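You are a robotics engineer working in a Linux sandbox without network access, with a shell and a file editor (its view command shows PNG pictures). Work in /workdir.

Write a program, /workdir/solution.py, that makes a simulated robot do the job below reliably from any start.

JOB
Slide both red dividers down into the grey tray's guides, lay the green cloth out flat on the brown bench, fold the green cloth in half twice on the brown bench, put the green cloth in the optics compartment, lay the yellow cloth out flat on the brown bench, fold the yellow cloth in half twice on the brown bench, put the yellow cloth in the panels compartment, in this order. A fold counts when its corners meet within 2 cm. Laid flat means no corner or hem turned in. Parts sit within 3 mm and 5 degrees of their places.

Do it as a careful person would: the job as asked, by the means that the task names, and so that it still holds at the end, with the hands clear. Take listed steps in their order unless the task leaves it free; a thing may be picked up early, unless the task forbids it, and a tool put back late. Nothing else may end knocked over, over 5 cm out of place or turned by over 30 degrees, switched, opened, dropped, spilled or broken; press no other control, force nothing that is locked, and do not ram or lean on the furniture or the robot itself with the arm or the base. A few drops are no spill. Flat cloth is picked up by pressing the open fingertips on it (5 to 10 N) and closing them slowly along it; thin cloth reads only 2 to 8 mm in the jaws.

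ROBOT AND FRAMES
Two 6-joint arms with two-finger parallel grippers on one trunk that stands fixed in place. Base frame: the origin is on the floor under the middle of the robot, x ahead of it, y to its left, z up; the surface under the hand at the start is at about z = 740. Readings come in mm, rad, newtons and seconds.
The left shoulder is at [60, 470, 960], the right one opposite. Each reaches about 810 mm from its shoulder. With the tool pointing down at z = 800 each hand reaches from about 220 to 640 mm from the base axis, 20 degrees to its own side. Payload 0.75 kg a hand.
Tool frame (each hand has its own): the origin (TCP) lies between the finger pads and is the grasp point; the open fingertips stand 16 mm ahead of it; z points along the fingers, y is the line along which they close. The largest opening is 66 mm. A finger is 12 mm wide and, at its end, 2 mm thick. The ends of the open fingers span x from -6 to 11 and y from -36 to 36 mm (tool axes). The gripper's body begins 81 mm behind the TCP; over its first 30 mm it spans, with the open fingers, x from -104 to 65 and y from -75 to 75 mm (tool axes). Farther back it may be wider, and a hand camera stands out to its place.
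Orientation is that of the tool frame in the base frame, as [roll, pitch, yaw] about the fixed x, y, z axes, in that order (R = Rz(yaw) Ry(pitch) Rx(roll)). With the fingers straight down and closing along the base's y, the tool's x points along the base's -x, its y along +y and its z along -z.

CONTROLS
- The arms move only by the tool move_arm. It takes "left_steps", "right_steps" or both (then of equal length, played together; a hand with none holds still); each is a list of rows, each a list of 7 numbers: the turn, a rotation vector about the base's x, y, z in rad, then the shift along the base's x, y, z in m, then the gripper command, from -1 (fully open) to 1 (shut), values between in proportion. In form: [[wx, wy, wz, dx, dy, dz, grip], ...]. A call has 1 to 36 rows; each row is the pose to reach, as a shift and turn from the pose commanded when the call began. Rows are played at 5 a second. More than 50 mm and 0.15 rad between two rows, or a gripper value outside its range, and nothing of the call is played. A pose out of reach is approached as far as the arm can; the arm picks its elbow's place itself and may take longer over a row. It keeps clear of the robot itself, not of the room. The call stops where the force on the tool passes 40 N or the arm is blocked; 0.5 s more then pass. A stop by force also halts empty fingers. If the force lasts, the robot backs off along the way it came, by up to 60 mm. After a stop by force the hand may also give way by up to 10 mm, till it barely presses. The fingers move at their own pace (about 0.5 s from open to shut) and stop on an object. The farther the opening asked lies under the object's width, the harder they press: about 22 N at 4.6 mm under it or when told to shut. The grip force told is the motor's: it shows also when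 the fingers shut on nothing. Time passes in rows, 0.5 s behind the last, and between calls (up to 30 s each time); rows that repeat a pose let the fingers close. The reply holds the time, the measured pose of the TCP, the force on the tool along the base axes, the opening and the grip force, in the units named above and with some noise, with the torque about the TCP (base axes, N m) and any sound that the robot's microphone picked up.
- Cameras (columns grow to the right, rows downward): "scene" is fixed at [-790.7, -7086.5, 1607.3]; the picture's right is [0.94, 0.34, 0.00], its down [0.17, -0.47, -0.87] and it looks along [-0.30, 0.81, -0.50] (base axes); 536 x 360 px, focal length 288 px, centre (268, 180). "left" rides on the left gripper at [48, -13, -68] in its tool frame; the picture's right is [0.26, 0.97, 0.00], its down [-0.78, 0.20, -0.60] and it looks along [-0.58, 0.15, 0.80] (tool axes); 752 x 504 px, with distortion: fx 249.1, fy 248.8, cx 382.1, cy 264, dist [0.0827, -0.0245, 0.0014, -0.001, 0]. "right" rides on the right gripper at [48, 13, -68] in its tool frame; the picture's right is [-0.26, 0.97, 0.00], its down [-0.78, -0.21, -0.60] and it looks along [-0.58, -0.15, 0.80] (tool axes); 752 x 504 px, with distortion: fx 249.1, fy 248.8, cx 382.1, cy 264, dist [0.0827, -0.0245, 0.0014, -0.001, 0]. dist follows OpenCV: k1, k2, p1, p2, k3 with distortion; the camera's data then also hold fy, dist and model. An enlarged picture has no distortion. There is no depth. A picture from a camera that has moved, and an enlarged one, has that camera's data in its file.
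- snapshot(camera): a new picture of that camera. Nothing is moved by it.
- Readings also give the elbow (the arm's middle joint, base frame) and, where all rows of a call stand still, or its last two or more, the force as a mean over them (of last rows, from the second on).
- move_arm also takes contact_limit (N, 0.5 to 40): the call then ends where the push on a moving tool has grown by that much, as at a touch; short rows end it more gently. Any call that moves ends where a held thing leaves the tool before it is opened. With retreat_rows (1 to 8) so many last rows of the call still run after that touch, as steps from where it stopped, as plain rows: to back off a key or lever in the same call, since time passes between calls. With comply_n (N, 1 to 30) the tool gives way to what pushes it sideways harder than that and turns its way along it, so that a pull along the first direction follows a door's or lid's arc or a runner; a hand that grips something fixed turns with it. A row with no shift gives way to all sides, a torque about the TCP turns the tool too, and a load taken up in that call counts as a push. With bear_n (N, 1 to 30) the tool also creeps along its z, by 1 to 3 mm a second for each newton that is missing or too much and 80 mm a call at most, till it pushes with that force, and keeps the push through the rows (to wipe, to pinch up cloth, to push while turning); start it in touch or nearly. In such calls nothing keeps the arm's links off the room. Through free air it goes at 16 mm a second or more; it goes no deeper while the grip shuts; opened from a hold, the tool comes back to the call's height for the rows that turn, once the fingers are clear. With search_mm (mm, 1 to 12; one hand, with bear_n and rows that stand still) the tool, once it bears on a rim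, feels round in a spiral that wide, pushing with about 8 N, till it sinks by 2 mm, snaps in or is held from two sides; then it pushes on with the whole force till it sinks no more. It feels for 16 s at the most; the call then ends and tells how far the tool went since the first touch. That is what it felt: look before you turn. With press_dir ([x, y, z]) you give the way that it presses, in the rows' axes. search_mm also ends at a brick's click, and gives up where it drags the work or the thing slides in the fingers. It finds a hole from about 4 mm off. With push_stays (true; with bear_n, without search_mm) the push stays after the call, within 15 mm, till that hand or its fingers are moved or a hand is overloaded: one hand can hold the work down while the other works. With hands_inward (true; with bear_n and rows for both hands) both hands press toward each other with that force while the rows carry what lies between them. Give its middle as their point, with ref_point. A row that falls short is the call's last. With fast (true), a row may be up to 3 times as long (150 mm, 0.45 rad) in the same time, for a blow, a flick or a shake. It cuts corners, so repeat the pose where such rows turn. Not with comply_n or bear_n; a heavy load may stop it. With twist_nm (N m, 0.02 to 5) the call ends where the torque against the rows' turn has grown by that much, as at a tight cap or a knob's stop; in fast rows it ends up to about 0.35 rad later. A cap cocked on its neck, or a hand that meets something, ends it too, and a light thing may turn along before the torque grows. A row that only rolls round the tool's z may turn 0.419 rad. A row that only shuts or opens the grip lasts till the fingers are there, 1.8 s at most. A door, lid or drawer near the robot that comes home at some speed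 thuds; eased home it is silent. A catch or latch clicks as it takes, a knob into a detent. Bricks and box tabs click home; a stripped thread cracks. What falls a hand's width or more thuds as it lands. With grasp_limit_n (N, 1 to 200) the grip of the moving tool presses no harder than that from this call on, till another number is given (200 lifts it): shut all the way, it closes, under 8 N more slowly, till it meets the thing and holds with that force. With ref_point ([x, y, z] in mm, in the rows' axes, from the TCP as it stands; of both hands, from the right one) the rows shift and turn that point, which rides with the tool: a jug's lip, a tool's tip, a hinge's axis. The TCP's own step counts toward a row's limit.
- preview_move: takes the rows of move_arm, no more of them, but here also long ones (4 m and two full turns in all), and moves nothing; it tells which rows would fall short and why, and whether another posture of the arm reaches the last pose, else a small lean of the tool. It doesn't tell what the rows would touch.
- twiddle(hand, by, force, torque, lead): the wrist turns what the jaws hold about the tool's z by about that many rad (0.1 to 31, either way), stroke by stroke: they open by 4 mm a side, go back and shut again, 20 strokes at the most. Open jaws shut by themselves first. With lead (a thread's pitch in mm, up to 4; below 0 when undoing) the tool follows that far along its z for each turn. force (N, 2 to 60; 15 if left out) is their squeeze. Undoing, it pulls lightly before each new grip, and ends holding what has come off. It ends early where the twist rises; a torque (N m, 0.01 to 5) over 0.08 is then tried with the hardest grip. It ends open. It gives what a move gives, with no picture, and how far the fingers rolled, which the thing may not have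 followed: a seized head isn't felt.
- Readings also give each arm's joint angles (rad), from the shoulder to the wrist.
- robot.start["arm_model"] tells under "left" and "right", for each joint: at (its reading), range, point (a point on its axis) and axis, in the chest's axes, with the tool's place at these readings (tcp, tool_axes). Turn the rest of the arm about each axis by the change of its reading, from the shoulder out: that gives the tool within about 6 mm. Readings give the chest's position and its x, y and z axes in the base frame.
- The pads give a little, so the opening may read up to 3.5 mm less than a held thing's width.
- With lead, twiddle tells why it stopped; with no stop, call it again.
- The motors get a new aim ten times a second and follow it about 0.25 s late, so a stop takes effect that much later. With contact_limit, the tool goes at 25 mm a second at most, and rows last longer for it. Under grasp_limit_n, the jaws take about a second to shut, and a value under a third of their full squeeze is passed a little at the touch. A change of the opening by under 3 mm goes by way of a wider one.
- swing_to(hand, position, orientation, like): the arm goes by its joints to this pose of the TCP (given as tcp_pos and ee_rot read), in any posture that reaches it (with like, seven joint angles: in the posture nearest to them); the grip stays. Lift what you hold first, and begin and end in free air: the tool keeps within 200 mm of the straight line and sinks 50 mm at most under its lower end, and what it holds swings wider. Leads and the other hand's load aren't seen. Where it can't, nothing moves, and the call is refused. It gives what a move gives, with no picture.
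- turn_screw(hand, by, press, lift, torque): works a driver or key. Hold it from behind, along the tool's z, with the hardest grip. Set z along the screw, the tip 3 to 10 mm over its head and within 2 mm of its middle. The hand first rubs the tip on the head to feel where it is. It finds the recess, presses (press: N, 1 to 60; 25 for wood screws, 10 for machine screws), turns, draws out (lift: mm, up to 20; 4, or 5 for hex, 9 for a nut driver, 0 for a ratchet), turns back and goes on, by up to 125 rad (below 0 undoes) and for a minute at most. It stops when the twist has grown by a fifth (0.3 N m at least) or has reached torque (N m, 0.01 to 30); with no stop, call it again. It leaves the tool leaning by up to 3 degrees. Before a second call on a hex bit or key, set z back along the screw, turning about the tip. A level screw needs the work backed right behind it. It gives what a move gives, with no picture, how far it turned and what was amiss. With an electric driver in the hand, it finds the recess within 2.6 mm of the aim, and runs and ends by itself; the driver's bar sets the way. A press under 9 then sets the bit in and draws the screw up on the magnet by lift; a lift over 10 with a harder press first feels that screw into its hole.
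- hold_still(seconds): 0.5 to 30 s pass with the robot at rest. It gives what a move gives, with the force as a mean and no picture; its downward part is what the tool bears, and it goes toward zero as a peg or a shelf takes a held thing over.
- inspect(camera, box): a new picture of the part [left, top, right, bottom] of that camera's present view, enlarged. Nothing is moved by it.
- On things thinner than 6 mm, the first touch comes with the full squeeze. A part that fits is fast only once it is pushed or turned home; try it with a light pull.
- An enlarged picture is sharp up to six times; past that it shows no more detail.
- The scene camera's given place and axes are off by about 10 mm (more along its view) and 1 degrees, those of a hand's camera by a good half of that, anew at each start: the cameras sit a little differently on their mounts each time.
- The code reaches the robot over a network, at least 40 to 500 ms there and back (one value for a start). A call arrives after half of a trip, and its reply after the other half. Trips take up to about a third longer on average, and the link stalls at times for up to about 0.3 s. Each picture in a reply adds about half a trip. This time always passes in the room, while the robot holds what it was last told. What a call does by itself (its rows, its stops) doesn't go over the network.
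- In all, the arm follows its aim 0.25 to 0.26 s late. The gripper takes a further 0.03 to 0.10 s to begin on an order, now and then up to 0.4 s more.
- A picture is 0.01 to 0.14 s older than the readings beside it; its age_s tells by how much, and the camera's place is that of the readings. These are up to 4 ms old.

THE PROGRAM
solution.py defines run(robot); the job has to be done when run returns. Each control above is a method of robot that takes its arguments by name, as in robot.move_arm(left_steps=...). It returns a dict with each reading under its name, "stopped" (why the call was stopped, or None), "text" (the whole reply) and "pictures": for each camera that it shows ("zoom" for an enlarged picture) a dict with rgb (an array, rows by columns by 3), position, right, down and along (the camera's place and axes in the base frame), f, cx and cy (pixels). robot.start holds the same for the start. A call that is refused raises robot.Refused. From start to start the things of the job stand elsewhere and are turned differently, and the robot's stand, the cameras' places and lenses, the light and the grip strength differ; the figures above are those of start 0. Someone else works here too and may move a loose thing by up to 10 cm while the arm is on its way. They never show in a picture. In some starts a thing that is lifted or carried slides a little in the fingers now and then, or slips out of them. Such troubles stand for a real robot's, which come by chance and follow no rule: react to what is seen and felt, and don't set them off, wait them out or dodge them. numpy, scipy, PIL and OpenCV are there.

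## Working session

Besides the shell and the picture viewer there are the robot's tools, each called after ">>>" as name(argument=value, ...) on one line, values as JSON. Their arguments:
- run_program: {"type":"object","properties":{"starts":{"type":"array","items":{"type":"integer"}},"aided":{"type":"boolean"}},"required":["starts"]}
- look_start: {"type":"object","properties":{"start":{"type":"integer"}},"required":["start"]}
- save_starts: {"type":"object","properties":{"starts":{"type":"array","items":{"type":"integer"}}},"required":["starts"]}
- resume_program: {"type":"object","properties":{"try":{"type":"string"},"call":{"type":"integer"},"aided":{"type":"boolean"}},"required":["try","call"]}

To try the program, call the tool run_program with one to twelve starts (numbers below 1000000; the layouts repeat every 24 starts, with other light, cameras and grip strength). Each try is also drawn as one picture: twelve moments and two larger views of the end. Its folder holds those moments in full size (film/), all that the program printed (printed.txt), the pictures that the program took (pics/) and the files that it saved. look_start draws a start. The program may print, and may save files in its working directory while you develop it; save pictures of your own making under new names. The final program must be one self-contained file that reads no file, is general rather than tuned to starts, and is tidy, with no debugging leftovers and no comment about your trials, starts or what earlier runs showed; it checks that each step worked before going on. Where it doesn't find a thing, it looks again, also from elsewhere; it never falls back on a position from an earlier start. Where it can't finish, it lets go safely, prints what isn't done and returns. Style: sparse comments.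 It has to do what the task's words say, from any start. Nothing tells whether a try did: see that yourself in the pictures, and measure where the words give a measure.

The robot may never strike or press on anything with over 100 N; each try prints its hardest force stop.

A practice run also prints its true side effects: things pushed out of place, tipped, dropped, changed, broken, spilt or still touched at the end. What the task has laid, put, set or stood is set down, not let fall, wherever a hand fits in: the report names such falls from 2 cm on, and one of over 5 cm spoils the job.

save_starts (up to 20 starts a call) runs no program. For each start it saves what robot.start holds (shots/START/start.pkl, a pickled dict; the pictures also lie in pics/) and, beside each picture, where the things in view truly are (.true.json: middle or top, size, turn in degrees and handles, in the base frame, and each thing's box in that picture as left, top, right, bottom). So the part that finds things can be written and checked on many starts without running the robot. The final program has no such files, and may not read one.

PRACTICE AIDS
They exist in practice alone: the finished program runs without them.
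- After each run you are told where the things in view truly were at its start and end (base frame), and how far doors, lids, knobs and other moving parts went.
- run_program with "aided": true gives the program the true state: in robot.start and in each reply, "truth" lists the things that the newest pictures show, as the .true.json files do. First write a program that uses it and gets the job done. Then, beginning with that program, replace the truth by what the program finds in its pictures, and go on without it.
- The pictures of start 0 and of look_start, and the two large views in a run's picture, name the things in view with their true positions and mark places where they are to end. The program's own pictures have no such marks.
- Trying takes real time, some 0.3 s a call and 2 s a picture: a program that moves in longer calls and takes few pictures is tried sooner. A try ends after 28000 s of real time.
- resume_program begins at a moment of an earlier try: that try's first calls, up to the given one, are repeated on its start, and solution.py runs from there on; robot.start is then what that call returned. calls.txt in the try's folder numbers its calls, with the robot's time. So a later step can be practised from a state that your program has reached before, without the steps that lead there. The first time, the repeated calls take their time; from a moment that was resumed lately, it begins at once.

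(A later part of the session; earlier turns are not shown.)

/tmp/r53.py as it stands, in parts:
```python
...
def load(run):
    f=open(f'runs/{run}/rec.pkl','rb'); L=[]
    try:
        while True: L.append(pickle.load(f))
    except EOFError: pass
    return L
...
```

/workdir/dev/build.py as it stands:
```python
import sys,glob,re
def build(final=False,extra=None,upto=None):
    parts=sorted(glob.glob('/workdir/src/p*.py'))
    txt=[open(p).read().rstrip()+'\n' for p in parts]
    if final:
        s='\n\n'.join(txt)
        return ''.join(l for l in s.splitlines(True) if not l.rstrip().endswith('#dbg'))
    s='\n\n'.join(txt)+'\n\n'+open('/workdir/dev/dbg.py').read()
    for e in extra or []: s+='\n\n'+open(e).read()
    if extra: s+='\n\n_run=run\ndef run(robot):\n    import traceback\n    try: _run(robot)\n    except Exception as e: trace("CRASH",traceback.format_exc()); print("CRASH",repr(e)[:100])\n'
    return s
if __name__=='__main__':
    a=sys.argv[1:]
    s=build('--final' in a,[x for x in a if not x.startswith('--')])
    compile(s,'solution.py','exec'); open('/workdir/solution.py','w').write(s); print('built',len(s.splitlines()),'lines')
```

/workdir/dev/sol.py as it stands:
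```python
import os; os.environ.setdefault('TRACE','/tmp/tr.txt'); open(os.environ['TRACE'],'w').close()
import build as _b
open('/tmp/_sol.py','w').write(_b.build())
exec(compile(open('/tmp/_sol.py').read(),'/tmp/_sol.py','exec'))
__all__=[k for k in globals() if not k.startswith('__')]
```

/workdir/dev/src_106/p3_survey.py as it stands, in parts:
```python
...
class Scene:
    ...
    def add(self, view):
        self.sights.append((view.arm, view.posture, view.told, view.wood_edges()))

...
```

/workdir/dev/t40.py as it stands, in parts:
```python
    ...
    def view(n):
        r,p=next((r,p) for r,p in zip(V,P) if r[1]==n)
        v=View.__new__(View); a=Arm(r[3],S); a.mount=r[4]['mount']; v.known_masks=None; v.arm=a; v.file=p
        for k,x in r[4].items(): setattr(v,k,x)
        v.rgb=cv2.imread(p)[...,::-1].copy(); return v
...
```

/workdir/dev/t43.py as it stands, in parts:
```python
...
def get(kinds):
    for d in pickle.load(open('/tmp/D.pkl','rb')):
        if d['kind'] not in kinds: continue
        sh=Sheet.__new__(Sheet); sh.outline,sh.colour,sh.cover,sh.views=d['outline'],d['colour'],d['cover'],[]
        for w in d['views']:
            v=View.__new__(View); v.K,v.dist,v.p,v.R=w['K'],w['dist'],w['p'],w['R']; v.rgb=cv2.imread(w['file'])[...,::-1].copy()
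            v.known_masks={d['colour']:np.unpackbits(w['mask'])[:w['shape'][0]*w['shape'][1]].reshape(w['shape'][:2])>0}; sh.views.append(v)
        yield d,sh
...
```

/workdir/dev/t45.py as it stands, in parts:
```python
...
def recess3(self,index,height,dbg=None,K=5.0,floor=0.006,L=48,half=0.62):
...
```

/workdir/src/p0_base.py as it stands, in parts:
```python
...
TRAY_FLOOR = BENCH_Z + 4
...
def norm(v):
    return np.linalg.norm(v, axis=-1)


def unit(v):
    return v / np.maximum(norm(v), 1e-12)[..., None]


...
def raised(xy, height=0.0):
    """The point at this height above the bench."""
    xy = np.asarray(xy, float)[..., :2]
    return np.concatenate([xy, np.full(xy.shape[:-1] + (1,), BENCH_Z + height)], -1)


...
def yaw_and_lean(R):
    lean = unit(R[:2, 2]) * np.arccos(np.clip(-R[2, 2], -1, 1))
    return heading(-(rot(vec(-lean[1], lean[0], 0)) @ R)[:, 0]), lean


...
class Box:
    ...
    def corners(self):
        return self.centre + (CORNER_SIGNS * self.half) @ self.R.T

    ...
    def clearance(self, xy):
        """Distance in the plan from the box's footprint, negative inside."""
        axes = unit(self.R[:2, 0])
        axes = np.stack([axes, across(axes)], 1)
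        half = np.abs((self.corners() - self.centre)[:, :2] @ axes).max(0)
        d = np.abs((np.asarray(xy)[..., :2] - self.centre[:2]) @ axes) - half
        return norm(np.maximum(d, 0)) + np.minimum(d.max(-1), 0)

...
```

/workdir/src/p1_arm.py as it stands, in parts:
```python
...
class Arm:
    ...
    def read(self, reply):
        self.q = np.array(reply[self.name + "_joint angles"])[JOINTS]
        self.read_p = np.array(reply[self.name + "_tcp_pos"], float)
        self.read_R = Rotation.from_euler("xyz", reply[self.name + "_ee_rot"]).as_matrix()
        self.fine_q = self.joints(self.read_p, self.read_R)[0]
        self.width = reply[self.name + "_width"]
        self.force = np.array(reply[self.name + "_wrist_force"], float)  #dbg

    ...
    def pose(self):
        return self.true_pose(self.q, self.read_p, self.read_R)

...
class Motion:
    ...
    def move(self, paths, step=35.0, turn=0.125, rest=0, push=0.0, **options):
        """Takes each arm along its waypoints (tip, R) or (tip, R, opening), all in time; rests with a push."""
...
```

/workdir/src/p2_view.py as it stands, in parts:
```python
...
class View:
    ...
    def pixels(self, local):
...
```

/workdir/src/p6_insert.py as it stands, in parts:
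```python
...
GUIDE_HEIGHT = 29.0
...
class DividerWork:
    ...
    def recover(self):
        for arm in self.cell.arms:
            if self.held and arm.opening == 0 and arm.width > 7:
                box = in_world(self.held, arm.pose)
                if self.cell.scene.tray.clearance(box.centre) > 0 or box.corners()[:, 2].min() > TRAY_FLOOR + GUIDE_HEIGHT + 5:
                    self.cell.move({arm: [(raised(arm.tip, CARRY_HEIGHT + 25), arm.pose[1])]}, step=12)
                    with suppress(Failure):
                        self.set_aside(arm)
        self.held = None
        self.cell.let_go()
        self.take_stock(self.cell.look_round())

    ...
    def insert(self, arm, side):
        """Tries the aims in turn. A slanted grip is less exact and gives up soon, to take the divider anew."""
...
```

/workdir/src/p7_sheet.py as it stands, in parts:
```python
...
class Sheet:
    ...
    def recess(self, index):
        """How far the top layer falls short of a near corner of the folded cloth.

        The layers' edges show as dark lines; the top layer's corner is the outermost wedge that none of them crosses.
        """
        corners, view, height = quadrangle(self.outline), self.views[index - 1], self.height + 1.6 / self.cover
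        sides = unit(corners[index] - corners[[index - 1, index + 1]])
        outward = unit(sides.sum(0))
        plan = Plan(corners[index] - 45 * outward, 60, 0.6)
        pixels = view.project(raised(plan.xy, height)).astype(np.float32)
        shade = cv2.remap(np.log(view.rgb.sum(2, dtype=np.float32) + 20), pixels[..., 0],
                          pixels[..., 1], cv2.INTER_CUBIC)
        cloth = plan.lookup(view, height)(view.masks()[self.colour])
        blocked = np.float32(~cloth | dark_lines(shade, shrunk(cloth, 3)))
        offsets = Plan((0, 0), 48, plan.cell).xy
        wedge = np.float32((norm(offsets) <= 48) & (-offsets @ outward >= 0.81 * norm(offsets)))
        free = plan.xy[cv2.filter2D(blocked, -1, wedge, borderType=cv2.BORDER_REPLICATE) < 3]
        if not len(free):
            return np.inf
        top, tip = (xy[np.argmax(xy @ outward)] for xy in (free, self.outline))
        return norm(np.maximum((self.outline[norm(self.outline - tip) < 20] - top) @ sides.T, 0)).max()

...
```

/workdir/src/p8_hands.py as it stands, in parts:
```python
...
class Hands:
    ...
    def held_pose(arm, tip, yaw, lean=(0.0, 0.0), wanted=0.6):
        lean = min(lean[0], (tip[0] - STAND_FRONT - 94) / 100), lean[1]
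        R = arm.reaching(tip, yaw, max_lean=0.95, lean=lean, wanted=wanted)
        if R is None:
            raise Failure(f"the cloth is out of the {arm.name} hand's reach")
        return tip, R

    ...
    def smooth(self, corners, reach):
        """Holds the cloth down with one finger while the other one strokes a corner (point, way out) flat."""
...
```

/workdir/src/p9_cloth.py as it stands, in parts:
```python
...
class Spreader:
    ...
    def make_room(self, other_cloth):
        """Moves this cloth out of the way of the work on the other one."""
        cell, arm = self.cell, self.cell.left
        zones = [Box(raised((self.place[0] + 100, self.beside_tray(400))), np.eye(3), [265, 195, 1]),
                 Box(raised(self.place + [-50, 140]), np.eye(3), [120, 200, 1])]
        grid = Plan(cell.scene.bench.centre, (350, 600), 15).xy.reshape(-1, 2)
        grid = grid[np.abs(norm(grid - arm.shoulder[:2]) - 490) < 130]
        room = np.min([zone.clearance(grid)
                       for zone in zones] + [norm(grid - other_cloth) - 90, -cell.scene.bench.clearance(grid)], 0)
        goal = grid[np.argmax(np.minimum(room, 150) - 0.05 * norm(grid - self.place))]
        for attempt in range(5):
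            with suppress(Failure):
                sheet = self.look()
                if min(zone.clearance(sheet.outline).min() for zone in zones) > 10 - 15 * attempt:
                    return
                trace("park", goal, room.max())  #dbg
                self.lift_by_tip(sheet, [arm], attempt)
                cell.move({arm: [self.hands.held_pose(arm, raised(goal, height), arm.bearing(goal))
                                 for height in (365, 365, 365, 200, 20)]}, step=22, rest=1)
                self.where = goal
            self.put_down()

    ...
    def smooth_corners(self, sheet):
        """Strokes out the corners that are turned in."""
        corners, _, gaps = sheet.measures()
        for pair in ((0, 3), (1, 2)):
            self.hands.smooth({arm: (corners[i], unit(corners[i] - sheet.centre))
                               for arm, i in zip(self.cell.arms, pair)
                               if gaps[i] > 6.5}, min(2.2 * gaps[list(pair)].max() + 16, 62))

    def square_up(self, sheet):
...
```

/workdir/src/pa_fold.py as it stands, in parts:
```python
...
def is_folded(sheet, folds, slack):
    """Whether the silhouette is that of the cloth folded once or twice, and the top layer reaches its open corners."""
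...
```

```bash
cd /workdir && cat src/p8_hands.py; sed -n 148,162p src/p2_view.py
```

```text
PINCH_PUSH, SMOOTH_PUSH = 7.0, 5.0
SCOOP_GAP = 8.0
MOST_TILT = 0.3
LIFTED_X = 385.0
CORNER_INSET = 13
HEM_DEPTH = 24.0


class Grip:
    """A way to take cloth: the open fingers stand either side of xy, along the line jaw.

    In a scoop the finger that jaw points to stands a step lower, on the bare bench, and pushes the
    edge, with all its layers, against the other one. Fingers that both stand on cloth take its top layer.
    """

    def __init__(self, xy, jaw, opening, strictness=1.0, steps=(0.0, 0.0), facing=(0.0, 0.0), trust=0.0):
        self.xy, self.jaw, self.opening, self.strictness, self.steps = xy, jaw, opening, strictness, steps
        self.facing, self.trust, self.scoops = facing, trust, any(steps)


def scoop(edge, outward, depth, facing=(0.0, 0.0), steps=(1.0, 0.0)):
    return Grip(edge - outward * (depth - SCOOP_GAP) / 2, outward, depth + SCOOP_GAP, 3.5, steps, facing, 1.0)


def tilt_turn(outward, step, opening):
    """The turn that sets the outer finger this step lower."""
    return rot(min(step / max(opening, 1), MOST_TILT) * np.cross(UP, outward))


def hem_grips(sheet, first, last):
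    """Scoops at both ends of the hem between these indices of the outline, the hands facing each other."""
    along, grips = unit(sheet.outline[last] - sheet.outline[first]), []
    for index, way in ((first, 1), (last, -1)):
        edge, outward = sheet.edge(index + way * CORNER_INSET)[0], sheet.edge(index + way * 24)[1]
        grips.append(scoop(edge, unit(outward - across(along)), HEM_DEPTH, way * along))
    return grips


def tip_grip(tip):
    return Grip(tip.xy - 15 * tip.outward, across(tip.outward), 38, trust=tip.trust)


def top_grip(tip):
    return Grip(tip.xy - 38 * tip.outward, across(tip.outward), 44, 0.5, trust=tip.trust)


class Hands:
    """The ways of taking, carrying and laying down cloth."""

    def __init__(self, cell):
        self.cell = cell

    def grip_poses(self, arm, grip):
        """Costs and poses with the jaws level, as near to the grip's line as the reach allows."""
        tip, facing, options = raised(grip.xy), heading(across(grip.jaw)), []
        for yaw in facing + np.arange(24) * np.pi / 12:
            for lean in (0, 0.15, -0.15, 0.3, -0.3, 0.45, -0.45, 0.6, -0.6):
                cost = grip.strictness * abs(wrap(yaw - facing, np.pi)) \
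                    + 1.5 * abs(abs(lean) - 0.3 * (not grip.scoops)) + 0.15 * abs(wrap(yaw - arm.bearing(tip)))
                R = tool_rotation(yaw, lean * direction(yaw))
                if cost < 3.6 and direction(yaw) @ grip.facing >= 0 \
                        and min(arm.ease(tip, R), arm.ease(tip + 30 * UP, R)) > 0.25 \
                        and self.can_stand(tip, R, grip.opening):
                    options.append((cost, tip, R))
        return sorted(options, key=lambda option: option[0])

    def can_stand(self, tip, R, opening):
        """Whether both fingers are on the bench or in the tray, with nothing of the hand on the tray's rim."""
        scene = self.cell.scene
        fingers = tip + np.array([[x, side * (opening / 2 + y), z] for side in (1, -1)
                                  for x, y, z in ((5, 2, 0), (-5, 2, 0), (-20, 17, -38), (13, 17, -38))]) @ R.T
        gaps = scene.tray.clearance(fingers)
        return (gaps.min() > 4 or gaps.max() < -8) and scene.bench.clearance(fingers[[0, 1, 4, 5]]).max() < 2 \
            and self.tray_gap(tip, R) > 2

    def tray_gap(self, tip, R):
        """How far the gripper's body keeps off the tray and its dividers."""
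        body = tip + np.array([[x, y, -97] for x in (-104, -20, 65) for y in (-70, -35, 0, 35, 70)]) @ R.T
        return np.maximum(self.cell.scene.tray.clearance(body), body[:, 2] - TRAY_FLOOR - 2 * DIVIDER_HALF[2]).min()

    def plan(self, grips):
        """The cost of the best poses for these grips that keep the arms apart, and the poses; or None."""
        cell = self.cell
        left, right = ([(cost, (tip, R), arm.spheres(tip, R)) for cost, tip, R in
                        (self.grip_poses(arm, grips[arm])[:40] if arm in grips else [(0, *cell.rest_pose(arm))])]
                       for arm in cell.arms)
        for a, b in sorted(((a, b) for a in left for b in right), key=lambda pair: pair[0][0] + pair[1][0]):
            if spheres_gap(a[2], b[2]) > 25:
                return a[0] + b[0], {arm: pose for arm, pose in zip(cell.arms, (a[1], b[1])) if arm in grips}
        return None

    def take(self, grips, sheet=None, floor=0.0, push=PINCH_PUSH, widenings=(0, 5, 12)):
        """Takes the cloth with these grips; a hand that misses tries again, wider.

        Given the sheet, a close look first makes sure that it still lies as it did.
        """
        cell, plan = self.cell, self.plan(grips)
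        if not plan:
            raise Failure("the cloth is out of reach")
        idle = {arm: cell.rest_pose(arm) for arm in cell.arms}
        for wider in widenings:
            poses, openings, outwards = {}, {}, {}
            for arm, (tip, R) in plan[1].items():
                if not wider or not self.holds(arm):
                    outward = outwards[arm] = grips[arm].scoops * np.sign(R[:2, 1] @ grips[arm].jaw) * R[:, 1]
                    openings[arm] = min(grips[arm].opening + wider, MAX_OPENING)
                    poses[arm] = (tip + floor * UP - outward * wider / 2,
                                  tilt_turn(outward, grips[arm].steps[0], openings[arm]) @ R)
            if poses:
                cell.go(idle | {arm: (tip + 30 * UP, R, openings[arm]) for arm, (tip, R) in poses.items()},
                        height=90, rest=1)
                if sheet:
                    poses = {arm: (tip + self.shift(sheet, arm, tip), R) for arm, (tip, R) in poses.items()}
                self.pinch(poses, outwards, {arm: grips[arm].steps for arm in poses}, push)
            idle = {}
        trace_miss(self, grips)  #dbg
        self.check_hold(grips)

    def shift(self, sheet, arm, tip):
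        moved, misfit = sheet.motion_seen([self.cell.snap(arm)], tip[:2], 40, [4, 4, 0.02])
        shift = moved(tip[:2]) - tip[:2]
        if 4 < misfit < np.inf or norm(shift) > 16:
            raise Failure("the cloth has moved")
        return np.r_[shift, 0]

    def pinch(self, poses, outwards, steps, push):
        """Presses the open fingertips down, closes them, in a scoop toward the inner one, and lifts a little."""
        cell, above = self.cell, {arm: (tip + 12 * UP, R) for arm, (tip, R) in poses.items()}
        cell.move({arm: [pose] for arm, pose in above.items()}, step=14, rest=1)
        cell.settle(above, within=1.3, tries=2)
        cell.move({arm: [(tip + (2 + 5 * norm(R[:2, 2])) * UP, R)] for arm, (tip, R) in poses.items()},
                  step=5, rest=2, push=push)
        slides, tracks = {arm: -outwards[arm] * arm.opening / 2 for arm in poses}, {arm: [] for arm in poses}
        rows = max(int(arm.opening / (2.7 if any(steps[arm]) else 5)) for arm in poses)
        for arm in poses:
            level = tilt_turn(outwards[arm], outwards[arm] @ arm.pose[1][:, 1] * -arm.pose[1][2, 1], 1).T @ arm.read_R
            for share in np.minimum(np.arange(1, rows + 3) / rows, 1):
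                R = tilt_turn(outwards[arm], np.interp(share, [0, 1], steps[arm]),
                              max((1 - share) * arm.opening, 12)) @ level
                tracks[arm].append((arm.read_p + share * slides[arm] + (arm.read_R - R) @ TIP,
                                    R, (1 - share) * arm.opening, push))
        cell.play(tracks)
        trace("closed", [((arm.tip - poses[arm][0] - slides[arm]).round(1).tolist(), arm.width) for arm in poses])  #dbg
        cell.move({arm: [(tip + 1.2 * slides[arm] + 20 * UP, R)] for arm, (tip, R) in poses.items()}, step=7, rest=1)
        trace("took", [(arm.name[0], arm.width, int(np.degrees(yaw_and_lean(R)[0])), round(float(norm(yaw_and_lean(R)[1])), 2)) for arm, (tip, R) in poses.items()])  #dbg

    @staticmethod
    def holds(arm):
        return arm.opening == 0 and arm.width > 0.5

    def check_hold(self, arms):
        for arm in arms:
            if not self.holds(arm):
                raise Failure(f"the {arm.name} hand doesn't hold the cloth")

    @staticmethod
    def held_pose(arm, tip, yaw, lean=(0.0, 0.0), wanted=0.6):
        lean = min(lean[0], (tip[0] - STAND_FRONT - 94) / 100), lean[1]
        R = arm.reaching(tip, yaw, max_lean=0.95, lean=lean, wanted=wanted)
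        if R is None:
            raise Failure(f"the cloth is out of the {arm.name} hand's reach")
        return tip, R

    def release(self, arms, outward, sweep=20.0, rise=10.0, opening=50.0):
        """Opens a little toward the held edge, wipes it over, and opens wide on the way up."""
        paths, outward = {}, np.r_[outward, 0]
        way = (9, 2, 20), (9 + sweep, 3 + rise, 20), (9 + sweep, 40, 20), (9 + sweep, 75, opening)
        for arm in arms:
            tip, R = arm.pose
            paths[arm] = [(*self.held_pose(arm, tip + far * outward + up * UP, *yaw_and_lean(R), wanted=0.3), width)
                          for far, up, width in way]
        self.cell.move({arm: path[:1] for arm, path in paths.items()}, step=3.5, rest=1)
        self.cell.move({arm: path[1:] for arm, path in paths.items()}, step=9)

    def pull_off(self, arm, spot):
        """Trails the cloth that hangs from a finger over this spot, pins it with the other hand, and draws away."""
        cell, other, way = self.cell, self.cell.other(arm), vec(0, arm.side)

        def pose(far, height, lean):
            return self.held_pose(arm, raised(spot + far * way, height), heading(-way), -lean * way)

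        cell.park(other)
        trail = ((-80, 340, 0.3), (-70, 150, 0.3), (30, 70, 0.5), (120, 8, 0.6))
        cell.move({arm: [(*pose(*step), 0) for step in trail]}, step=22, rest=1)
        tip, R = self.held_pose(other, raised(spot), heading(way), 0.45 * way)
        cell.go({other: (tip + 40 * UP, R, 56)}, rest=1)
        self.pinch({other: (tip, R)}, {other: np.zeros(3)}, {other: (0, 0)}, PINCH_PUSH)
        cell.move({arm: [(*pose(*step), 40) for step in ((125, 20, 0.6), (170, 100, 0.7), (250, 330, 0.6))]},
                  step=16, rest=1)

    def touch(self, poses):
        """Comes down on these poses and presses lightly."""
        cell = self.cell
        cell.go({arm: cell.rest_pose(arm) for arm in cell.arms}
                | {arm: (tip + 45 * UP, R, 0) for arm, (tip, R) in poses.items()}, height=90)
        cell.move({arm: [(tip + 14 * UP, R)] for arm, (tip, R) in poses.items()}, step=14, rest=1)
        cell.move({arm: [(tip + (3 + 5 * norm(R[:2, 2])) * UP, R)] for arm, (tip, R) in poses.items()},
                  step=5, rest=2, push=SMOOTH_PUSH)

    def slide(self, strokes):
        """Presses closed fingertips on the cloth's top layer and slides them: a point and a shift for each arm."""
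        cell = self.cell
        plan = self.plan({arm: Grip(xy, unit(shift), 0, 0.5) for arm, (xy, shift) in strokes.items()})
        if not plan:
            return
        self.touch(plan[1])
        goals = {arm: arm.tip[:2] + shift for arm, (_, shift) in strokes.items()}
        for _ in range(3):
            missing = {arm: np.r_[goal - arm.tip[:2], 0] for arm, goal in goals.items()}
            most = max(map(norm, missing.values()))
            trace("slide", [I(m[:2]) for m in missing.values()])  #dbg
            if most > 2:
                cell.play({arm: [(arm.read_p + share * missing[arm], arm.read_R, 0, SMOOTH_PUSH)
                                 for share in [*np.linspace(0, 1, int(most / 2.5) + 2)[1:], 1]] for arm in goals})
        cell.move({arm: [(arm.tip + 40 * UP, R)] for arm, (_, R) in plan[1].items()}, step=12)

    def smooth(self, corners, reach):
        """Holds the cloth down with one finger while the other one strokes a corner (point, way out) flat."""
        cell = self.cell
        plan = corners and self.plan({arm: Grip(xy - (reach - 4) * outward, outward, reach, 2.5, (1.0, 0.0))
                                      for arm, (xy, outward) in corners.items()})
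        if not plan:
            return
        ways = {arm: np.sign(R[:2, 1] @ corners[arm][1]) * R[:, 1] for arm, (_, R) in plan[1].items()}
        poses = {arm: (tip, tilt_turn(ways[arm], -2.5, reach) @ R) for arm, (tip, R) in plan[1].items()}
        self.touch(poses)
        openings = np.minimum(np.arange(5, reach + 12, 5), reach)
        cell.play({arm: [(arm.read_p + (ways[arm] / 2 + 0.03 * UP) * w, arm.read_R, w, SMOOTH_PUSH) for w in openings]
                   for arm in poses})
        cell.move({arm: [(arm.tip + 40 * UP, R)] for arm, (tip, R) in poses.items()}, step=12)

    def pair_poses(self, middle, span, yaws, turn=0.0, lean=(0.0, 0.0)):
        """Both hands this far apart, the left one at left when turn is 0, their fingers leaning inward."""
        way = across(direction(turn))
        for inward in np.interp(span, [140, 230], [0.5, 0.2]) + np.arange(5) * 0.1:
            poses = {arm: self.held_pose(arm, middle + np.r_[way, 0] * arm.side * span / 2, yaws[arm],
                                         np.array(lean) - way * arm.side * inward) for arm in self.cell.arms}
            if hands_gap(*poses.values()) > 22:
                break
        return poses

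    def move_pair(self, steps, **options):
        self.cell.move({arm: [poses[arm] for poses in steps] for arm in self.cell.arms}, **options)

    def lift_pair(self, middle):
        """Carries what both hands hold to hang across the robot's front; gives the hands' yaws there."""
        left, right = arms = self.cell.arms
        start, span = (left.tip + right.tip) / 2, norm(left.tip - right.tip)
        turn = wrap(heading(left.tip - right.tip) - np.pi / 2)
        now = {arm: arm.bearing(arm.tip) + wrap(yaw_and_lean(arm.pose[1])[0] - arm.bearing(arm.tip)) for arm in arms}
        rise = {arm: self.held_pose(arm, raised(arm.tip, 70), *yaw_and_lean(arm.pose[1])) for arm in arms}
        for kept in (1, 0.6, 0.3, 0):
            yaws = {arm: arm.side * np.clip(arm.side * kept * (now[arm] - turn), -2.4, 0.9) for arm in arms}
            with suppress(Failure):
                steps = [self.pair_poses(start + (middle - start) * vec(share, share, high), span,
                                         {arm: now[arm] + share * (yaws[arm] - now[arm]) for arm in arms},
                                         turn * (1 - share))
                         for share, high in ((0.15, 0.6), (0.45, 0.9), (0.75, 1), (1, 1))]
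                self.move_pair([rise] + steps, step=26)
                trace("lifted", kept, np.degrees([turn, *yaws.values()]).round(), span, left.width, right.width)  #dbg
                return yaws
        raise Failure("the hands can't lift the cloth together")

    def pair_way(self, way, y, yaws):
        """Poses along (x, height, forward lean), the hands turned to the front or moved off the tray if need be."""
        span = norm(self.cell.left.tip - self.cell.right.tip)
        for aside, share in product((0, 25, 50, 75), (1, 0.6, 0.3, 0)):
            with suppress(Failure):
                steps = [self.pair_poses(raised((x, y + aside), height), span,
                                         {arm: share * yaws[arm] for arm in yaws}, lean=(lean, 0))
                         for x, height, lean in way]
                if all(hands_gap(*poses.values()) > 10 and self.tray_gap(*poses[self.cell.right]) > 6
                       for poses in steps):
                    trace("pair_way", aside, share)  #dbg
                    return steps
        raise Failure("the hands can't lay the cloth together")

    def fling(self, y, near, yaws):
        """Swings the hanging cloth forward and brings it down toward the robot, trailing."""
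        way = [(LIFTED_X, 300, 0.4), (505, 300, 0.45), (628, 300, 0.5), (628, 300, 0.5), (540, 217, 0.5),
               (451, 133, 0.5), (near + 70, 50, 0.4), (near + 22, 16, 0.15), (near, 10, 0)]
        steps = self.pair_way(way, y, yaws)
        self.move_pair(steps[:1], rest=2)
        self.move_pair(steps[1:-2], step=140, turn=0.4, fast=True)
        self.move_pair(steps[-2:], step=18, rest=1)

    def drape(self, y, edge, far, yaws):
        """Lets the cloth down in front of the bench and draws it up over the edge, so that it trails flat."""
        way = [(edge - 28, 300, -0.4), (edge - 20, 165, -0.5), (edge + 45, 85, -0.5), (edge + 130, 38, -0.35),
               (far - 30, 16, -0.1), (far, 11, 0)]
        self.move_pair(self.pair_way(way, y, yaws), step=26, rest=1)

    def stretch(self, most):
        """Draws the hands apart step by step till the cloth holds them back."""
        left, right = arms = self.cell.arms
        way, span = unit(left.tip - right.tip), norm(left.tip - right.tip)
        if span > most - 12:
            return
        for _ in range(14):
            self.cell.move({arm: [(arm.tip + arm.side * 9 * way, arm.pose[1])] for arm in arms}, step=5)
            before, span = span, norm(left.tip - right.tip)
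            if span - before < 9 or span > most - 9 or not all(map(self.holds, arms)):
                break
        self.cell.move({arm: [(arm.tip - arm.side * (18 - span + before) / 2 * way, arm.pose[1])] for arm in arms})
        trace("stretch", span, norm(left.tip - right.tip), left.width, right.width)  #dbg
                                       (3, 30, 1e-6))[:, 0]
        return unit(np.c_[flat, np.ones(len(flat))])

    def pixels(self, local):
        depth = np.maximum(local[..., 2], 1e-3)
        x, y = local[..., 0] / depth, local[..., 1] / depth
        r = np.minimum(x * x + y * y, 3.6)
        k1, k2, p1, p2, k3 = self.dist
        bent = np.stack([x * k + 2 * p1 * x * y + p2 * (r + 2 * x * x), y * k + p1 * (r + 2 * y * y) + 2 * p2 * x * y],
                        -1)
        return bent * np.diag(self.K)[:2] + self.K[:2, 2]

    def project(self, points):
        return self.pixels((points - self.p) @ self.R)
```

```bash
cd /workdir && python - <<'E'
import re
def sub(p,a,b):
    s=open(p).read(); assert s.count(a)==1,(p,a,s.count(a)); open(p,'w').write(s.replace(a,b))
sub('src/p2_view.py','''        bent = np.stack([x * k + 2 * p1 * x * y + p2 * (r + 2 * x * x), y * k + p1 * (r + 2 * y * y) + 2 * p2 * x * y],
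                        -1)
''','''        bent = np.stack([x * k + 2 * p1 * x * y + p2 * (r + 2 * x * x),
                         y * k + p1 * (r + 2 * y * y) + 2 * p2 * x * y], -1)
''')
sub('src/p6_insert.py','''                if self.cell.scene.tray.clearance(box.centre) > 0 or box.corners()[:, 2].min() > TRAY_FLOOR + GUIDE_HEIGHT + 5:
''','''                above_guides = box.corners()[:, 2].min() > TRAY_FLOOR + GUIDE_HEIGHT + 5
                if above_guides or self.cell.scene.tray.clearance(box.centre) > 0:
''')
sub('src/p7_sheet.py','''        shade = cv2.remap(np.log(view.rgb.sum(2, dtype=np.float32) + 20), pixels[..., 0],
                          pixels[..., 1], cv2.INTER_CUBIC)
''','''        brightness = np.log(view.rgb.sum(2, dtype=np.float32) + 20)
        shade = cv2.remap(brightness, pixels[..., 0], pixels[..., 1], cv2.INTER_CUBIC)
''')
sub('src/p9_cloth.py','''        room = np.min([zone.clearance(grid)
                       for zone in zones] + [norm(grid - other_cloth) - 90, -cell.scene.bench.clearance(grid)], 0)
''','''        room = np.min([*(zone.clearance(grid) for zone in zones),
                       norm(grid - other_cloth) - 90, -cell.scene.bench.clearance(grid)], 0)
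''')
sub('src/p9_cloth.py','''            self.hands.smooth({arm: (corners[i], unit(corners[i] - sheet.centre))
                               for arm, i in zip(self.cell.arms, pair)
                               if gaps[i] > 6.5}, min(2.2 * gaps[list(pair)].max() + 16, 62))
''','''            turned_in = {arm: (corners[i], unit(corners[i] - sheet.centre))
                         for arm, i in zip(self.cell.arms, pair) if gaps[i] > 6.5}
            self.hands.smooth(turned_in, min(2.2 * gaps[list(pair)].max() + 16, 62))
''')
sub('src/p9_cloth.py','''            with suppress(Failure):
                cell.move({arm: [hands.held_pose(arm, tip, *yaw_and_lean(arm.pose[1])) for tip in
                                 (arm.tip + shift,
                                  raised(arm.tip + shift, 14 + 40 * (cell.scene.tray.clearance(arm.tip) < 25)))]
                           for arm in holding}, step=22)
''','''            heights = {arm: 54 if cell.scene.tray.clearance(arm.tip) < 25 else 14 for arm in holding}
            with suppress(Failure):
                cell.move({arm: [hands.held_pose(arm, tip, *yaw_and_lean(arm.pose[1]))
                                 for tip in (arm.tip + shift, raised(arm.tip + shift, height))]
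                           for arm, height in heights.items()}, step=22)
''')
E
cat dev/t43.py; echo ----; cat dev/t45.py | head -70; echo ---; cat dev/t30.py dev/t33.py | head -80
```

```text
from t40 import *
def get(kinds):
    for d in pickle.load(open('/tmp/D.pkl','rb')):
        if d['kind'] not in kinds: continue
        sh=Sheet.__new__(Sheet); sh.outline,sh.colour,sh.cover,sh.views=d['outline'],d['colour'],d['cover'],[]
        for w in d['views']:
            v=View.__new__(View); v.K,v.dist,v.p,v.R=w['K'],w['dist'],w['p'],w['R']; v.rgb=cv2.imread(w['file'])[...,::-1].copy()
            v.known_masks={d['colour']:np.unpackbits(w['mask'])[:w['shape'][0]*w['shape'][1]].reshape(w['shape'][:2])>0}; sh.views.append(v)
        yield d,sh
if __name__=='__main__':
    T=[]
    for d,sh in get('d'):
        q=quadrangle(sh.outline); v=sh.views[0]
        im=patch(v,q[1]+[28,-28],45,0.4).astype(np.float32); s=np.log(im.sum(2)+20)
        hp=cv2.GaussianBlur(s,(0,0),1.5)-cv2.GaussianBlur(s,(0,0),6)
        o=cv2.cvtColor(np.clip(128+hp*4000,0,255).astype(np.uint8),cv2.COLOR_GRAY2BGR)
        cv2.putText(o,f"{d['run'][1:3]}:{d['run'][9:]} c{d['n']} r{sh.recess(1):.0f} {d['truth'][1] if d['truth'] else ''}",(3,14),0,0.5,(0,0,255),1); T.append(o)
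        print(d['run'],d['n'],v.rgb.shape,round(norm(v.p-raised(q[1]))/v.K[0,0],2),I(v.p-raised(q[1])))
    rec.tile(T,8)
----
from t43 import *
from t44 import TRUE
def recess3(self,index,height,dbg=None,K=5.0,floor=0.006,L=48,half=0.62):
    corners, view = quadrangle(self.outline), self.views[index - 1]
    sides = unit(corners[index] - corners[[index - 1, index + 1]])
    outward = unit(sides.sum(0))
    plan = Plan(corners[index] - 45 * outward, 60, 0.6)
    pixels = view.project(raised(plan.xy, height)).astype(np.float32)
    shade = cv2.remap(np.log(view.rgb.sum(2, dtype=np.float32) + 20), pixels[..., 0], pixels[..., 1], cv2.INTER_CUBIC)
    cloth = plan.lookup(view, height)(view.masks()[self.colour])
    inner = shrunk(cloth, 3)
    wide, fine = (cv2.GaussianBlur(shade * inner, (0, 0), s) / (cv2.GaussianBlur(np.float32(inner), (0, 0), s) + 1e-6) for s in (4, 1.6))
    dark = (wide - fine) * inner
    lines = sum(blobs(dark > max(floor, K * np.median(np.abs(dark[inner]))), 25), ~cloth)
    offsets = Plan((0, 0), L, plan.cell).xy
    wedge = (norm(offsets) <= L) & (-offsets @ outward >= np.cos(half) * norm(offsets))
    free = cv2.filter2D((lines>0).astype(np.float32), -1, wedge.astype(np.float32), borderType=cv2.BORDER_REPLICATE) < 3
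    if not free.any(): return 99, np.zeros(2)
    top = plan.xy[free][np.argmax(plan.xy[free] @ outward)]
    tip = self.outline[np.argmax(self.outline @ outward)]
    rim = self.outline[norm(self.outline - tip) < 20]
    off = np.maximum((rim - top) @ sides.T, 0); k=norm(off).argmax()
    if dbg is not None:
        o=cv2.cvtColor(np.clip(128-dark*5000,0,255).astype(np.uint8),cv2.COLOR_GRAY2BGR); o[(lines>0)&cloth]=(255,0,0); o[~cloth]//=2
        cv2.circle(o,tuple(int(x) for x in plan.cells(top)),3,(0,0,255),-1); cv2.circle(o,tuple(int(x) for x in plan.cells(rim[k])),3,(0,255,0),-1)
        dbg.append(np.ascontiguousarray(np.rot90(o[::-1],1)))
    return norm(off[k]), off[k]
if __name__=='__main__':
    from t44 import recess2
    T=[]; kind=sys.argv[1]; E=[]
    for d,sh in get(kind):
        r,v=recess3(sh,1,float(sys.argv[2]),T); t=d['truth'][1] if d['truth'] else TRUE.get((int(d['run'][9:]),d['n']),'')
        r2=recess2(sh,1,float(sys.argv[2]))[0]
        cv2.putText(T[-1],f"{d['run'][9:]} c{d['n']} o{sh.recess(1):.0f} {r2:.0f} n{r:.0f} t{t}",(3,14),0,0.45,(0,255,255),1)
        if t: E.append((t,round(r2),round(r),round(sh.recess(1))))
    print(sorted(E)); E=np.array(E); e=np.clip(E[:,1:]-E[:,:1],-10,10); print(e.mean(0),e.std(0))
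    rec.tile(T,10,190)
---cat: dev/t30.py: No such file or directory
cat: dev/t33.py: No such file or directory
```

```bash
cd /workdir && python dev/build.py && ls /tmp/D.pkl /tmp/t3*.py dev/t3*; cat dev/t40.py | head -20; cat > dev/t48.py <<'E'
from t45 import *
for kind,h in (('d',7),('c',2),('b',2),('a',2)):
    out=[]
    for d,sh in get(kind):
        sh.height=h
        try:
            r=sh.recess(1); r3=recess3(sh,1,h+1.6/sh.cover)[0]
        except Exception as e:
            out.append(repr(e)); continue
        out.append((round(float(min(r,99))),round(float(r3)),d['truth'][1] if d['truth'] else None))
    print(kind,len(out),out[:70])
E
cd dev && timeout 500 python t48.py
```

```text
built 2578 lines
/tmp/D.pkl
dev/t3.py
import sol, rec, glob, re, pickle, numpy as np, os, cv2, sys
from sol import *
def load_run(run):
    V=[r for r in rec.load(run) if r[0]=='view']
    P=sorted([p for p in glob.glob(f'/workdir/runs/{run}/pics/*.png') if not os.path.basename(p).startswith('000') and 'scene' not in os.path.basename(p)],key=lambda p:int(os.path.basename(p).split('_')[0]))[-len(V):]
    S=rec.start(int(run.split('start')[1])); boxes=pickle.load(open(f'/workdir/runs/{run}/state.pkl','rb'))[1]; tray=Box(*boxes[1])
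    def view(n):
        r,p=next((r,p) for r,p in zip(V,P) if r[1]==n)
        v=View.__new__(View); a=Arm(r[3],S); a.mount=r[4]['mount']; v.known_masks=None; v.arm=a; v.file=p
        for k,x in r[4].items(): setattr(v,k,x)
        v.rgb=cv2.imread(p)[...,::-1].copy(); return v
    return view,tray
def recess_vec(self,index):
    corners, view = quadrangle(self.outline), self.views[index - 1]
    outward = unit(unit(corners[index] - corners[[index - 1, index + 1]]).sum(0))
    plan = Plan(corners[index] - 65 * outward, 65, 0.6)
    pixels = view.project(raised(plan.xy, 3)).astype(np.float32)
    shade = cv2.remap(np.log(view.rgb.sum(2, dtype=np.float32) + 20), pixels[..., 0], pixels[..., 1], cv2.INTER_CUBIC)
    slope = np.hypot(*np.gradient(cv2.GaussianBlur(shade, (0, 0), 1.0), plan.cell))
    cloth = plan.lookup(view, 3)(view.masks()[self.colour])
d 38 [(12, 12, 11), (7, 7, 7), (16, 16, 13), (8, 8, 16), (9, 9, 10), (26, 26, 25), (12, 12, 11), (7, 7, 8), (12, 12, 13), (9, 9, 11), (15, 14, 17), (18, 17, 16), (8, 8, 10), (17, 16, 17), (31, 31, None), (31, 31, None), (11, 11, None), (28, 28, None), (15, 15, None), (17, 17, None), (23, 23, None), (10, 10, None), (13, 13, None), (6, 6, None), (7, 7, None), (12, 12, None), (13, 13, None), (31, 31, None), (6, 6, None), (7, 7, None), (10, 10, None), (15, 15, None), (6, 6, None), (11, 11, None), (17, 17, None), (15, 15, None), (9, 9, None), (20, 20, None)]
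c 0 []
b 0 []
a 0 []ls: cannot access '/tmp/t3*.py': No such file or directory
```

```bash
cd /workdir/dev && python - <<'E'
import pickle,collections
D=pickle.load(open('/tmp/D.pkl','rb')); print(collections.Counter(d['kind'] for d in D))
E
cat > t48.py <<'E'
from t45 import *
import collections
kinds=set(d['kind'] for d in pickle.load(open('/tmp/D.pkl','rb')))-{'d'}
for kind in kinds:
    out=[]
    for d,sh in get(kind):
        sh.height=2.0
        folds=1 if sh.cover>0.38 else 2
        try:
            rs=[round(float(min(sh.recess(i),99))) for i in range(1,4-folds)]
            ok=is_folded(sh,folds,0)
        except Exception as e:
            out.append(repr(e)); continue
        out.append((folds,rs,int(ok),d['truth']))
    print(kind,len(out),sum(o[2] for o in out if not isinstance(o,str)))
    for o in out[:90]: print('  ',o)
E
python - <<'E'
import sys; sys.path.insert(0,'/workdir/dev')
import build
s=build.build(final=True); open('/tmp/final_check.py','w').write(s)
import ast,builtins,symtable
# undefined globals
tree=ast.parse(s); 
def walk(t,acc):
    for sym in t.get_symbols():
        if sym.is_global() and sym.is_referenced(): acc.add(sym.get_name())
    for c in t.get_children(): walk(c,acc)
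top=symtable.symtable(s,'x','exec'); acc=set(); walk(top,acc)
defined={x.get_name() for x in top.get_symbols() if x.is_assigned() or x.is_imported() or x.is_namespace()}
print('undefined',[n for n in acc if n not in defined and not hasattr(builtins,n)])
import re
print('unused',[n for n in defined if len(re.findall(r'\b'+n+r'\b',s))<2])
meths=set(re.findall(r'def (\w+)\(',s)); print('unused meths',[m for m in meths if len(re.findall(r'\b'+m+r'\b',s))<2])
print(len(s.splitlines()), max(map(len,s.splitlines())), 'trace' in s, 'truth' in s, 'open(' in s)
E
cat sol.py; timeout 500 python t48.py 2>&1 | cut -c1-120 | head -190
```

```text
Counter({'1': 104, '2': 58, 'd': 38})
undefined []
unused []
unused meths []
2364 120 False False False
import os; os.environ.setdefault('TRACE','/tmp/tr.txt'); open(os.environ['TRACE'],'w').close()
import build as _b
open('/tmp/_sol.py','w').write(_b.build())
exec(compile(open('/tmp/_sol.py').read(),'/tmp/_sol.py','exec'))
__all__=[k for k in globals() if not k.startswith('__')]
2 58 42
   (2, [11], 1, ([[0, 0, 1], [-4, -8, 1], [-3, -11, 8], [1, 2, 9]], 14))
   (2, [9], 1, ([[0, 0, 1], [-17, 3, 1], [-4, -2, 1], [-6, 4, 7]], 17))
   (2, [5], 1, ([[0, 0, 1], [3, 0, 4], [0, -8, 8], [-3, -5, 10]], 9))
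   (2, [6], 1, ([[0, 0, 1], [3, 0, 4], [0, -8, 8], [-3, -5, 10]], 9))
   (2, [17], 0, ([[0, 0, 6], [1, 3, 6], [-2, -10, 6], [-6, 0, 7]], 13))
   (2, [17], 0, ([[0, 0, 6], [1, 3, 6], [-2, -10, 6], [-6, 0, 7]], 13))
   (2, [19], 0, ([[0, 0, 5], [-8, -13, 9], [0, -18, 9], [3, -3, 12]], 18))
   (2, [10], 1, ([[0, 0, 1], [0, 6, 9], [2, -2, 10], [9, 8, 11]], 12))
   (2, [30], 0, ([[0, 0, 1], [-3, 0, 1], [3, 5, 1], [5, -16, 24]], 21))
   (2, [23], 0, ([[0, 0, 1], [-3, 0, 1], [6, 6, 2], [3, -11, 24]], 17))
   (2, [4], 1, ([[0, 0, 2], [-3, 1, 4], [0, 8, 13], [-5, 6, 15]], 8))
   (2, [8], 1, ([[0, 0, 2], [2, 3, 7], [6, 0, 11], [0, -1, 14]], 6))
   (2, [14], 1, ([[0, 0, 1], [-3, -2, 8], [12, -21, 11], [-1, -10, 12]], 24))
   (2, [21], 0, ([[0, 0, 1], [1, 8, 1], [5, 4, 2], [-1, -15, 3]], 23))
   (2, [18], 0, ([[0, 0, 1], [-2, -1, 2], [2, -5, 3], [3, -15, 18]], 15))
   (2, [14], 1, ([[0, 0, 1], [19, 3, 1], [2, -5, 2], [2, -11, 3]], 22))
   (2, [15], 1, ([[0, 0, 1], [19, 3, 1], [2, -5, 2], [2, -11, 3]], 22))
   (2, [11], 1, ([[0, 0, 1], [2, 7, 2], [-3, 2, 8], [1, -4, 11]], 11))
   (2, [14], 1, ([[0, 0, 2], [2, 6, 5], [-1, 7, 7], [1, -4, 14]], 11))
   (2, [49], 0, ([[0, 0, 1], [2, -3, 2], [12, -27, 7], [-3, 14, 9]], 44))
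   (2, [8], 1, ([[0, 0, 1], [-1, -4, 5], [6, 2, 8], [8, -7, 9]], 11))
   (2, [9], 1, ([[0, 0, 1], [2, 1, 1], [0, 5, 7], [8, -1, 16]], 10))
   (2, [18], 0, ([[0, 0, 2], [1, -4, 3], [3, -16, 5], [10, -2, 6]], 16))
   (2, [13], 0, ([[0, 0, 1], [8, 4, 1], [16, -5, 5], [-14, -8, 17]], 30))
   (2, [9], 1, ([[0, 0, 1], [1, -2, 1], [0, 3, 6], [4, -2, 15]], 6))
   (2, [8], 1, ([[0, 0, 1], [0, 4, 3], [1, -7, 9], [1, -4, 9]], 11))
   (2, [13], 1, ([[0, 0, 1], [2, 4, 1], [-6, 5, 2], [4, 1, 19]], 11))
   (2, [9], 1, ([[0, 0, 6], [0, -3, 7], [-4, 3, 7], [3, -4, 9]], 10))
   (2, [19], 0, None)
   (2, [9], 1, None)
   (2, [23], 0, None)
   (2, [19], 0, None)
   (2, [7], 1, None)
   (2, [17], 0, None)
   (2, [6], 1, None)
   (2, [6], 1, None)
   (2, [7], 1, None)
   (2, [13], 1, None)
   (2, [12], 1, None)
   (2, [15], 1, None)
   (2, [6], 1, None)
   (2, [9], 1, None)
   (2, [11], 1, None)
   (2, [11], 1, None)
   (2, [5], 1, None)
   (2, [19], 0, None)
   (2, [13], 1, None)
   (2, [17], 0, None)
   (2, [11], 1, None)
   (2, [12], 1, None)
   (2, [5], 1, None)
   (2, [9], 1, None)
   (2, [6], 1, None)
   (2, [6], 1, None)
   (2, [11], 1, None)
   (2, [8], 1, None)
   (2, [12], 1, None)
   (2, [10], 1, None)
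1 104 77
   (1, [14, 29], 0, None)
   (1, [7, 8], 1, None)
   (1, [2, 11], 1, None)
   (1, [4, 0], 0, None)
   (1, [5, 7], 1, None)
   (1, [5, 5], 1, None)
   (1, [14, 13], 0, None)
   (1, [7, 0], 1, None)
   (1, [12, 7], 0, None)
   (1, [7, 2], 1, None)
   (1, [4, 7], 1, None)
   (1, [2, 2], 1, None)
   (1, [2, 3], 1, None)
   (1, [11, 0], 1, None)
   (1, [1, 7], 1, None)
   (1, [6, 5], 1, None)
   (1, [2, 6], 1, None)
   (1, [2, 3], 1, None)
   (1, [7, 3], 0, None)
   (1, [5, 3], 0, None)
   (1, [5, 1], 1, None)
   (1, [0, 11], 1, None)
   (1, [0, 9], 0, None)
   (1, [3, 9], 1, None)
   (1, [9, 0], 1, None)
   (1, [2, 5], 1, None)
   (1, [2, 5], 0, None)
   (1, [8, 2], 1, None)
   (1, [3, 7], 1, None)
   (1, [3, 5], 1, None)
   (1, [2, 16], 0, None)
   (1, [1, 7], 1, None)
   (1, [0, 4], 0, None)
   (1, [0, 2], 1, None)
   (1, [5, 19], 0, None)
   (1, [2, 15], 0, None)
   (1, [3, 17], 0, None)
   (1, [4, 0], 1, None)
   (1, [3, 0], 1, None)
   (1, [1, 8], 1, None)
   (1, [3, 11], 1, None)
   (1, [5, 5], 1, None)
   (1, [1, 9], 1, None)
   (1, [4, 2], 1, None)
   (1, [0, 7], 1, None)
   (1, [0, 16], 0, None)
   (1, [3, 11], 1, None)
   (1, [7, 0], 1, None)
   (1, [2, 0], 1, None)
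   (1, [6, 6], 1, None)
   (1, [5, 18], 0, None)
   (1, [15, 0], 0, None)
   (1, [2, 4], 0, None)
   (1, [2, 1], 1, None)
   (1, [5, 10], 1, None)
   (1, [4, 2], 1, None)
   (1, [3, 1], 1, None)
   (1, [6, 0], 1, None)
   (1, [4, 1], 1, None)
   (1, [2, 6], 0, None)
   (1, [13, 5], 0, None)
   (1, [8, 0], 1, None)
   (1, [6, 9], 1, None)
   (1, [2, 8], 1, None)
   (1, [4, 6], 1, None)
   (1, [3, 4], 0, None)
   (1, [1, 1], 1, None)
   (1, [5, 11], 1, None)
   (1, [0, 2], 1, None)
   (1, [4, 10], 1, None)
   (1, [5, 8], 1, None)
   (1, [4, 1], 1, None)
   (1, [3, 11], 1, None)
   (1, [7, 6], 1, None)
   (1, [8, 10], 1, None)
   (1, [4, 10], 1, None)
   (1, [8, 12], 1, None)
   (1, [8, 16], 0, None)
   (1, [9, 4], 1, None)
   (1, [4, 3], 1, None)
   (1, [14, 4], 0, None)
   (1, [5, 0], 1, None)
   (1, [3, 7], 1, None)
   (1, [0, 2], 0, None)
   (1, [5, 1], 0, None)
   (1, [3, 5], 1, None)
   (1, [3, 5], 1, None)
   (1, [2, 3], 0, None)
   (1, [4, 7], 1, None)
   (1, [3, 5], 1, None)
```

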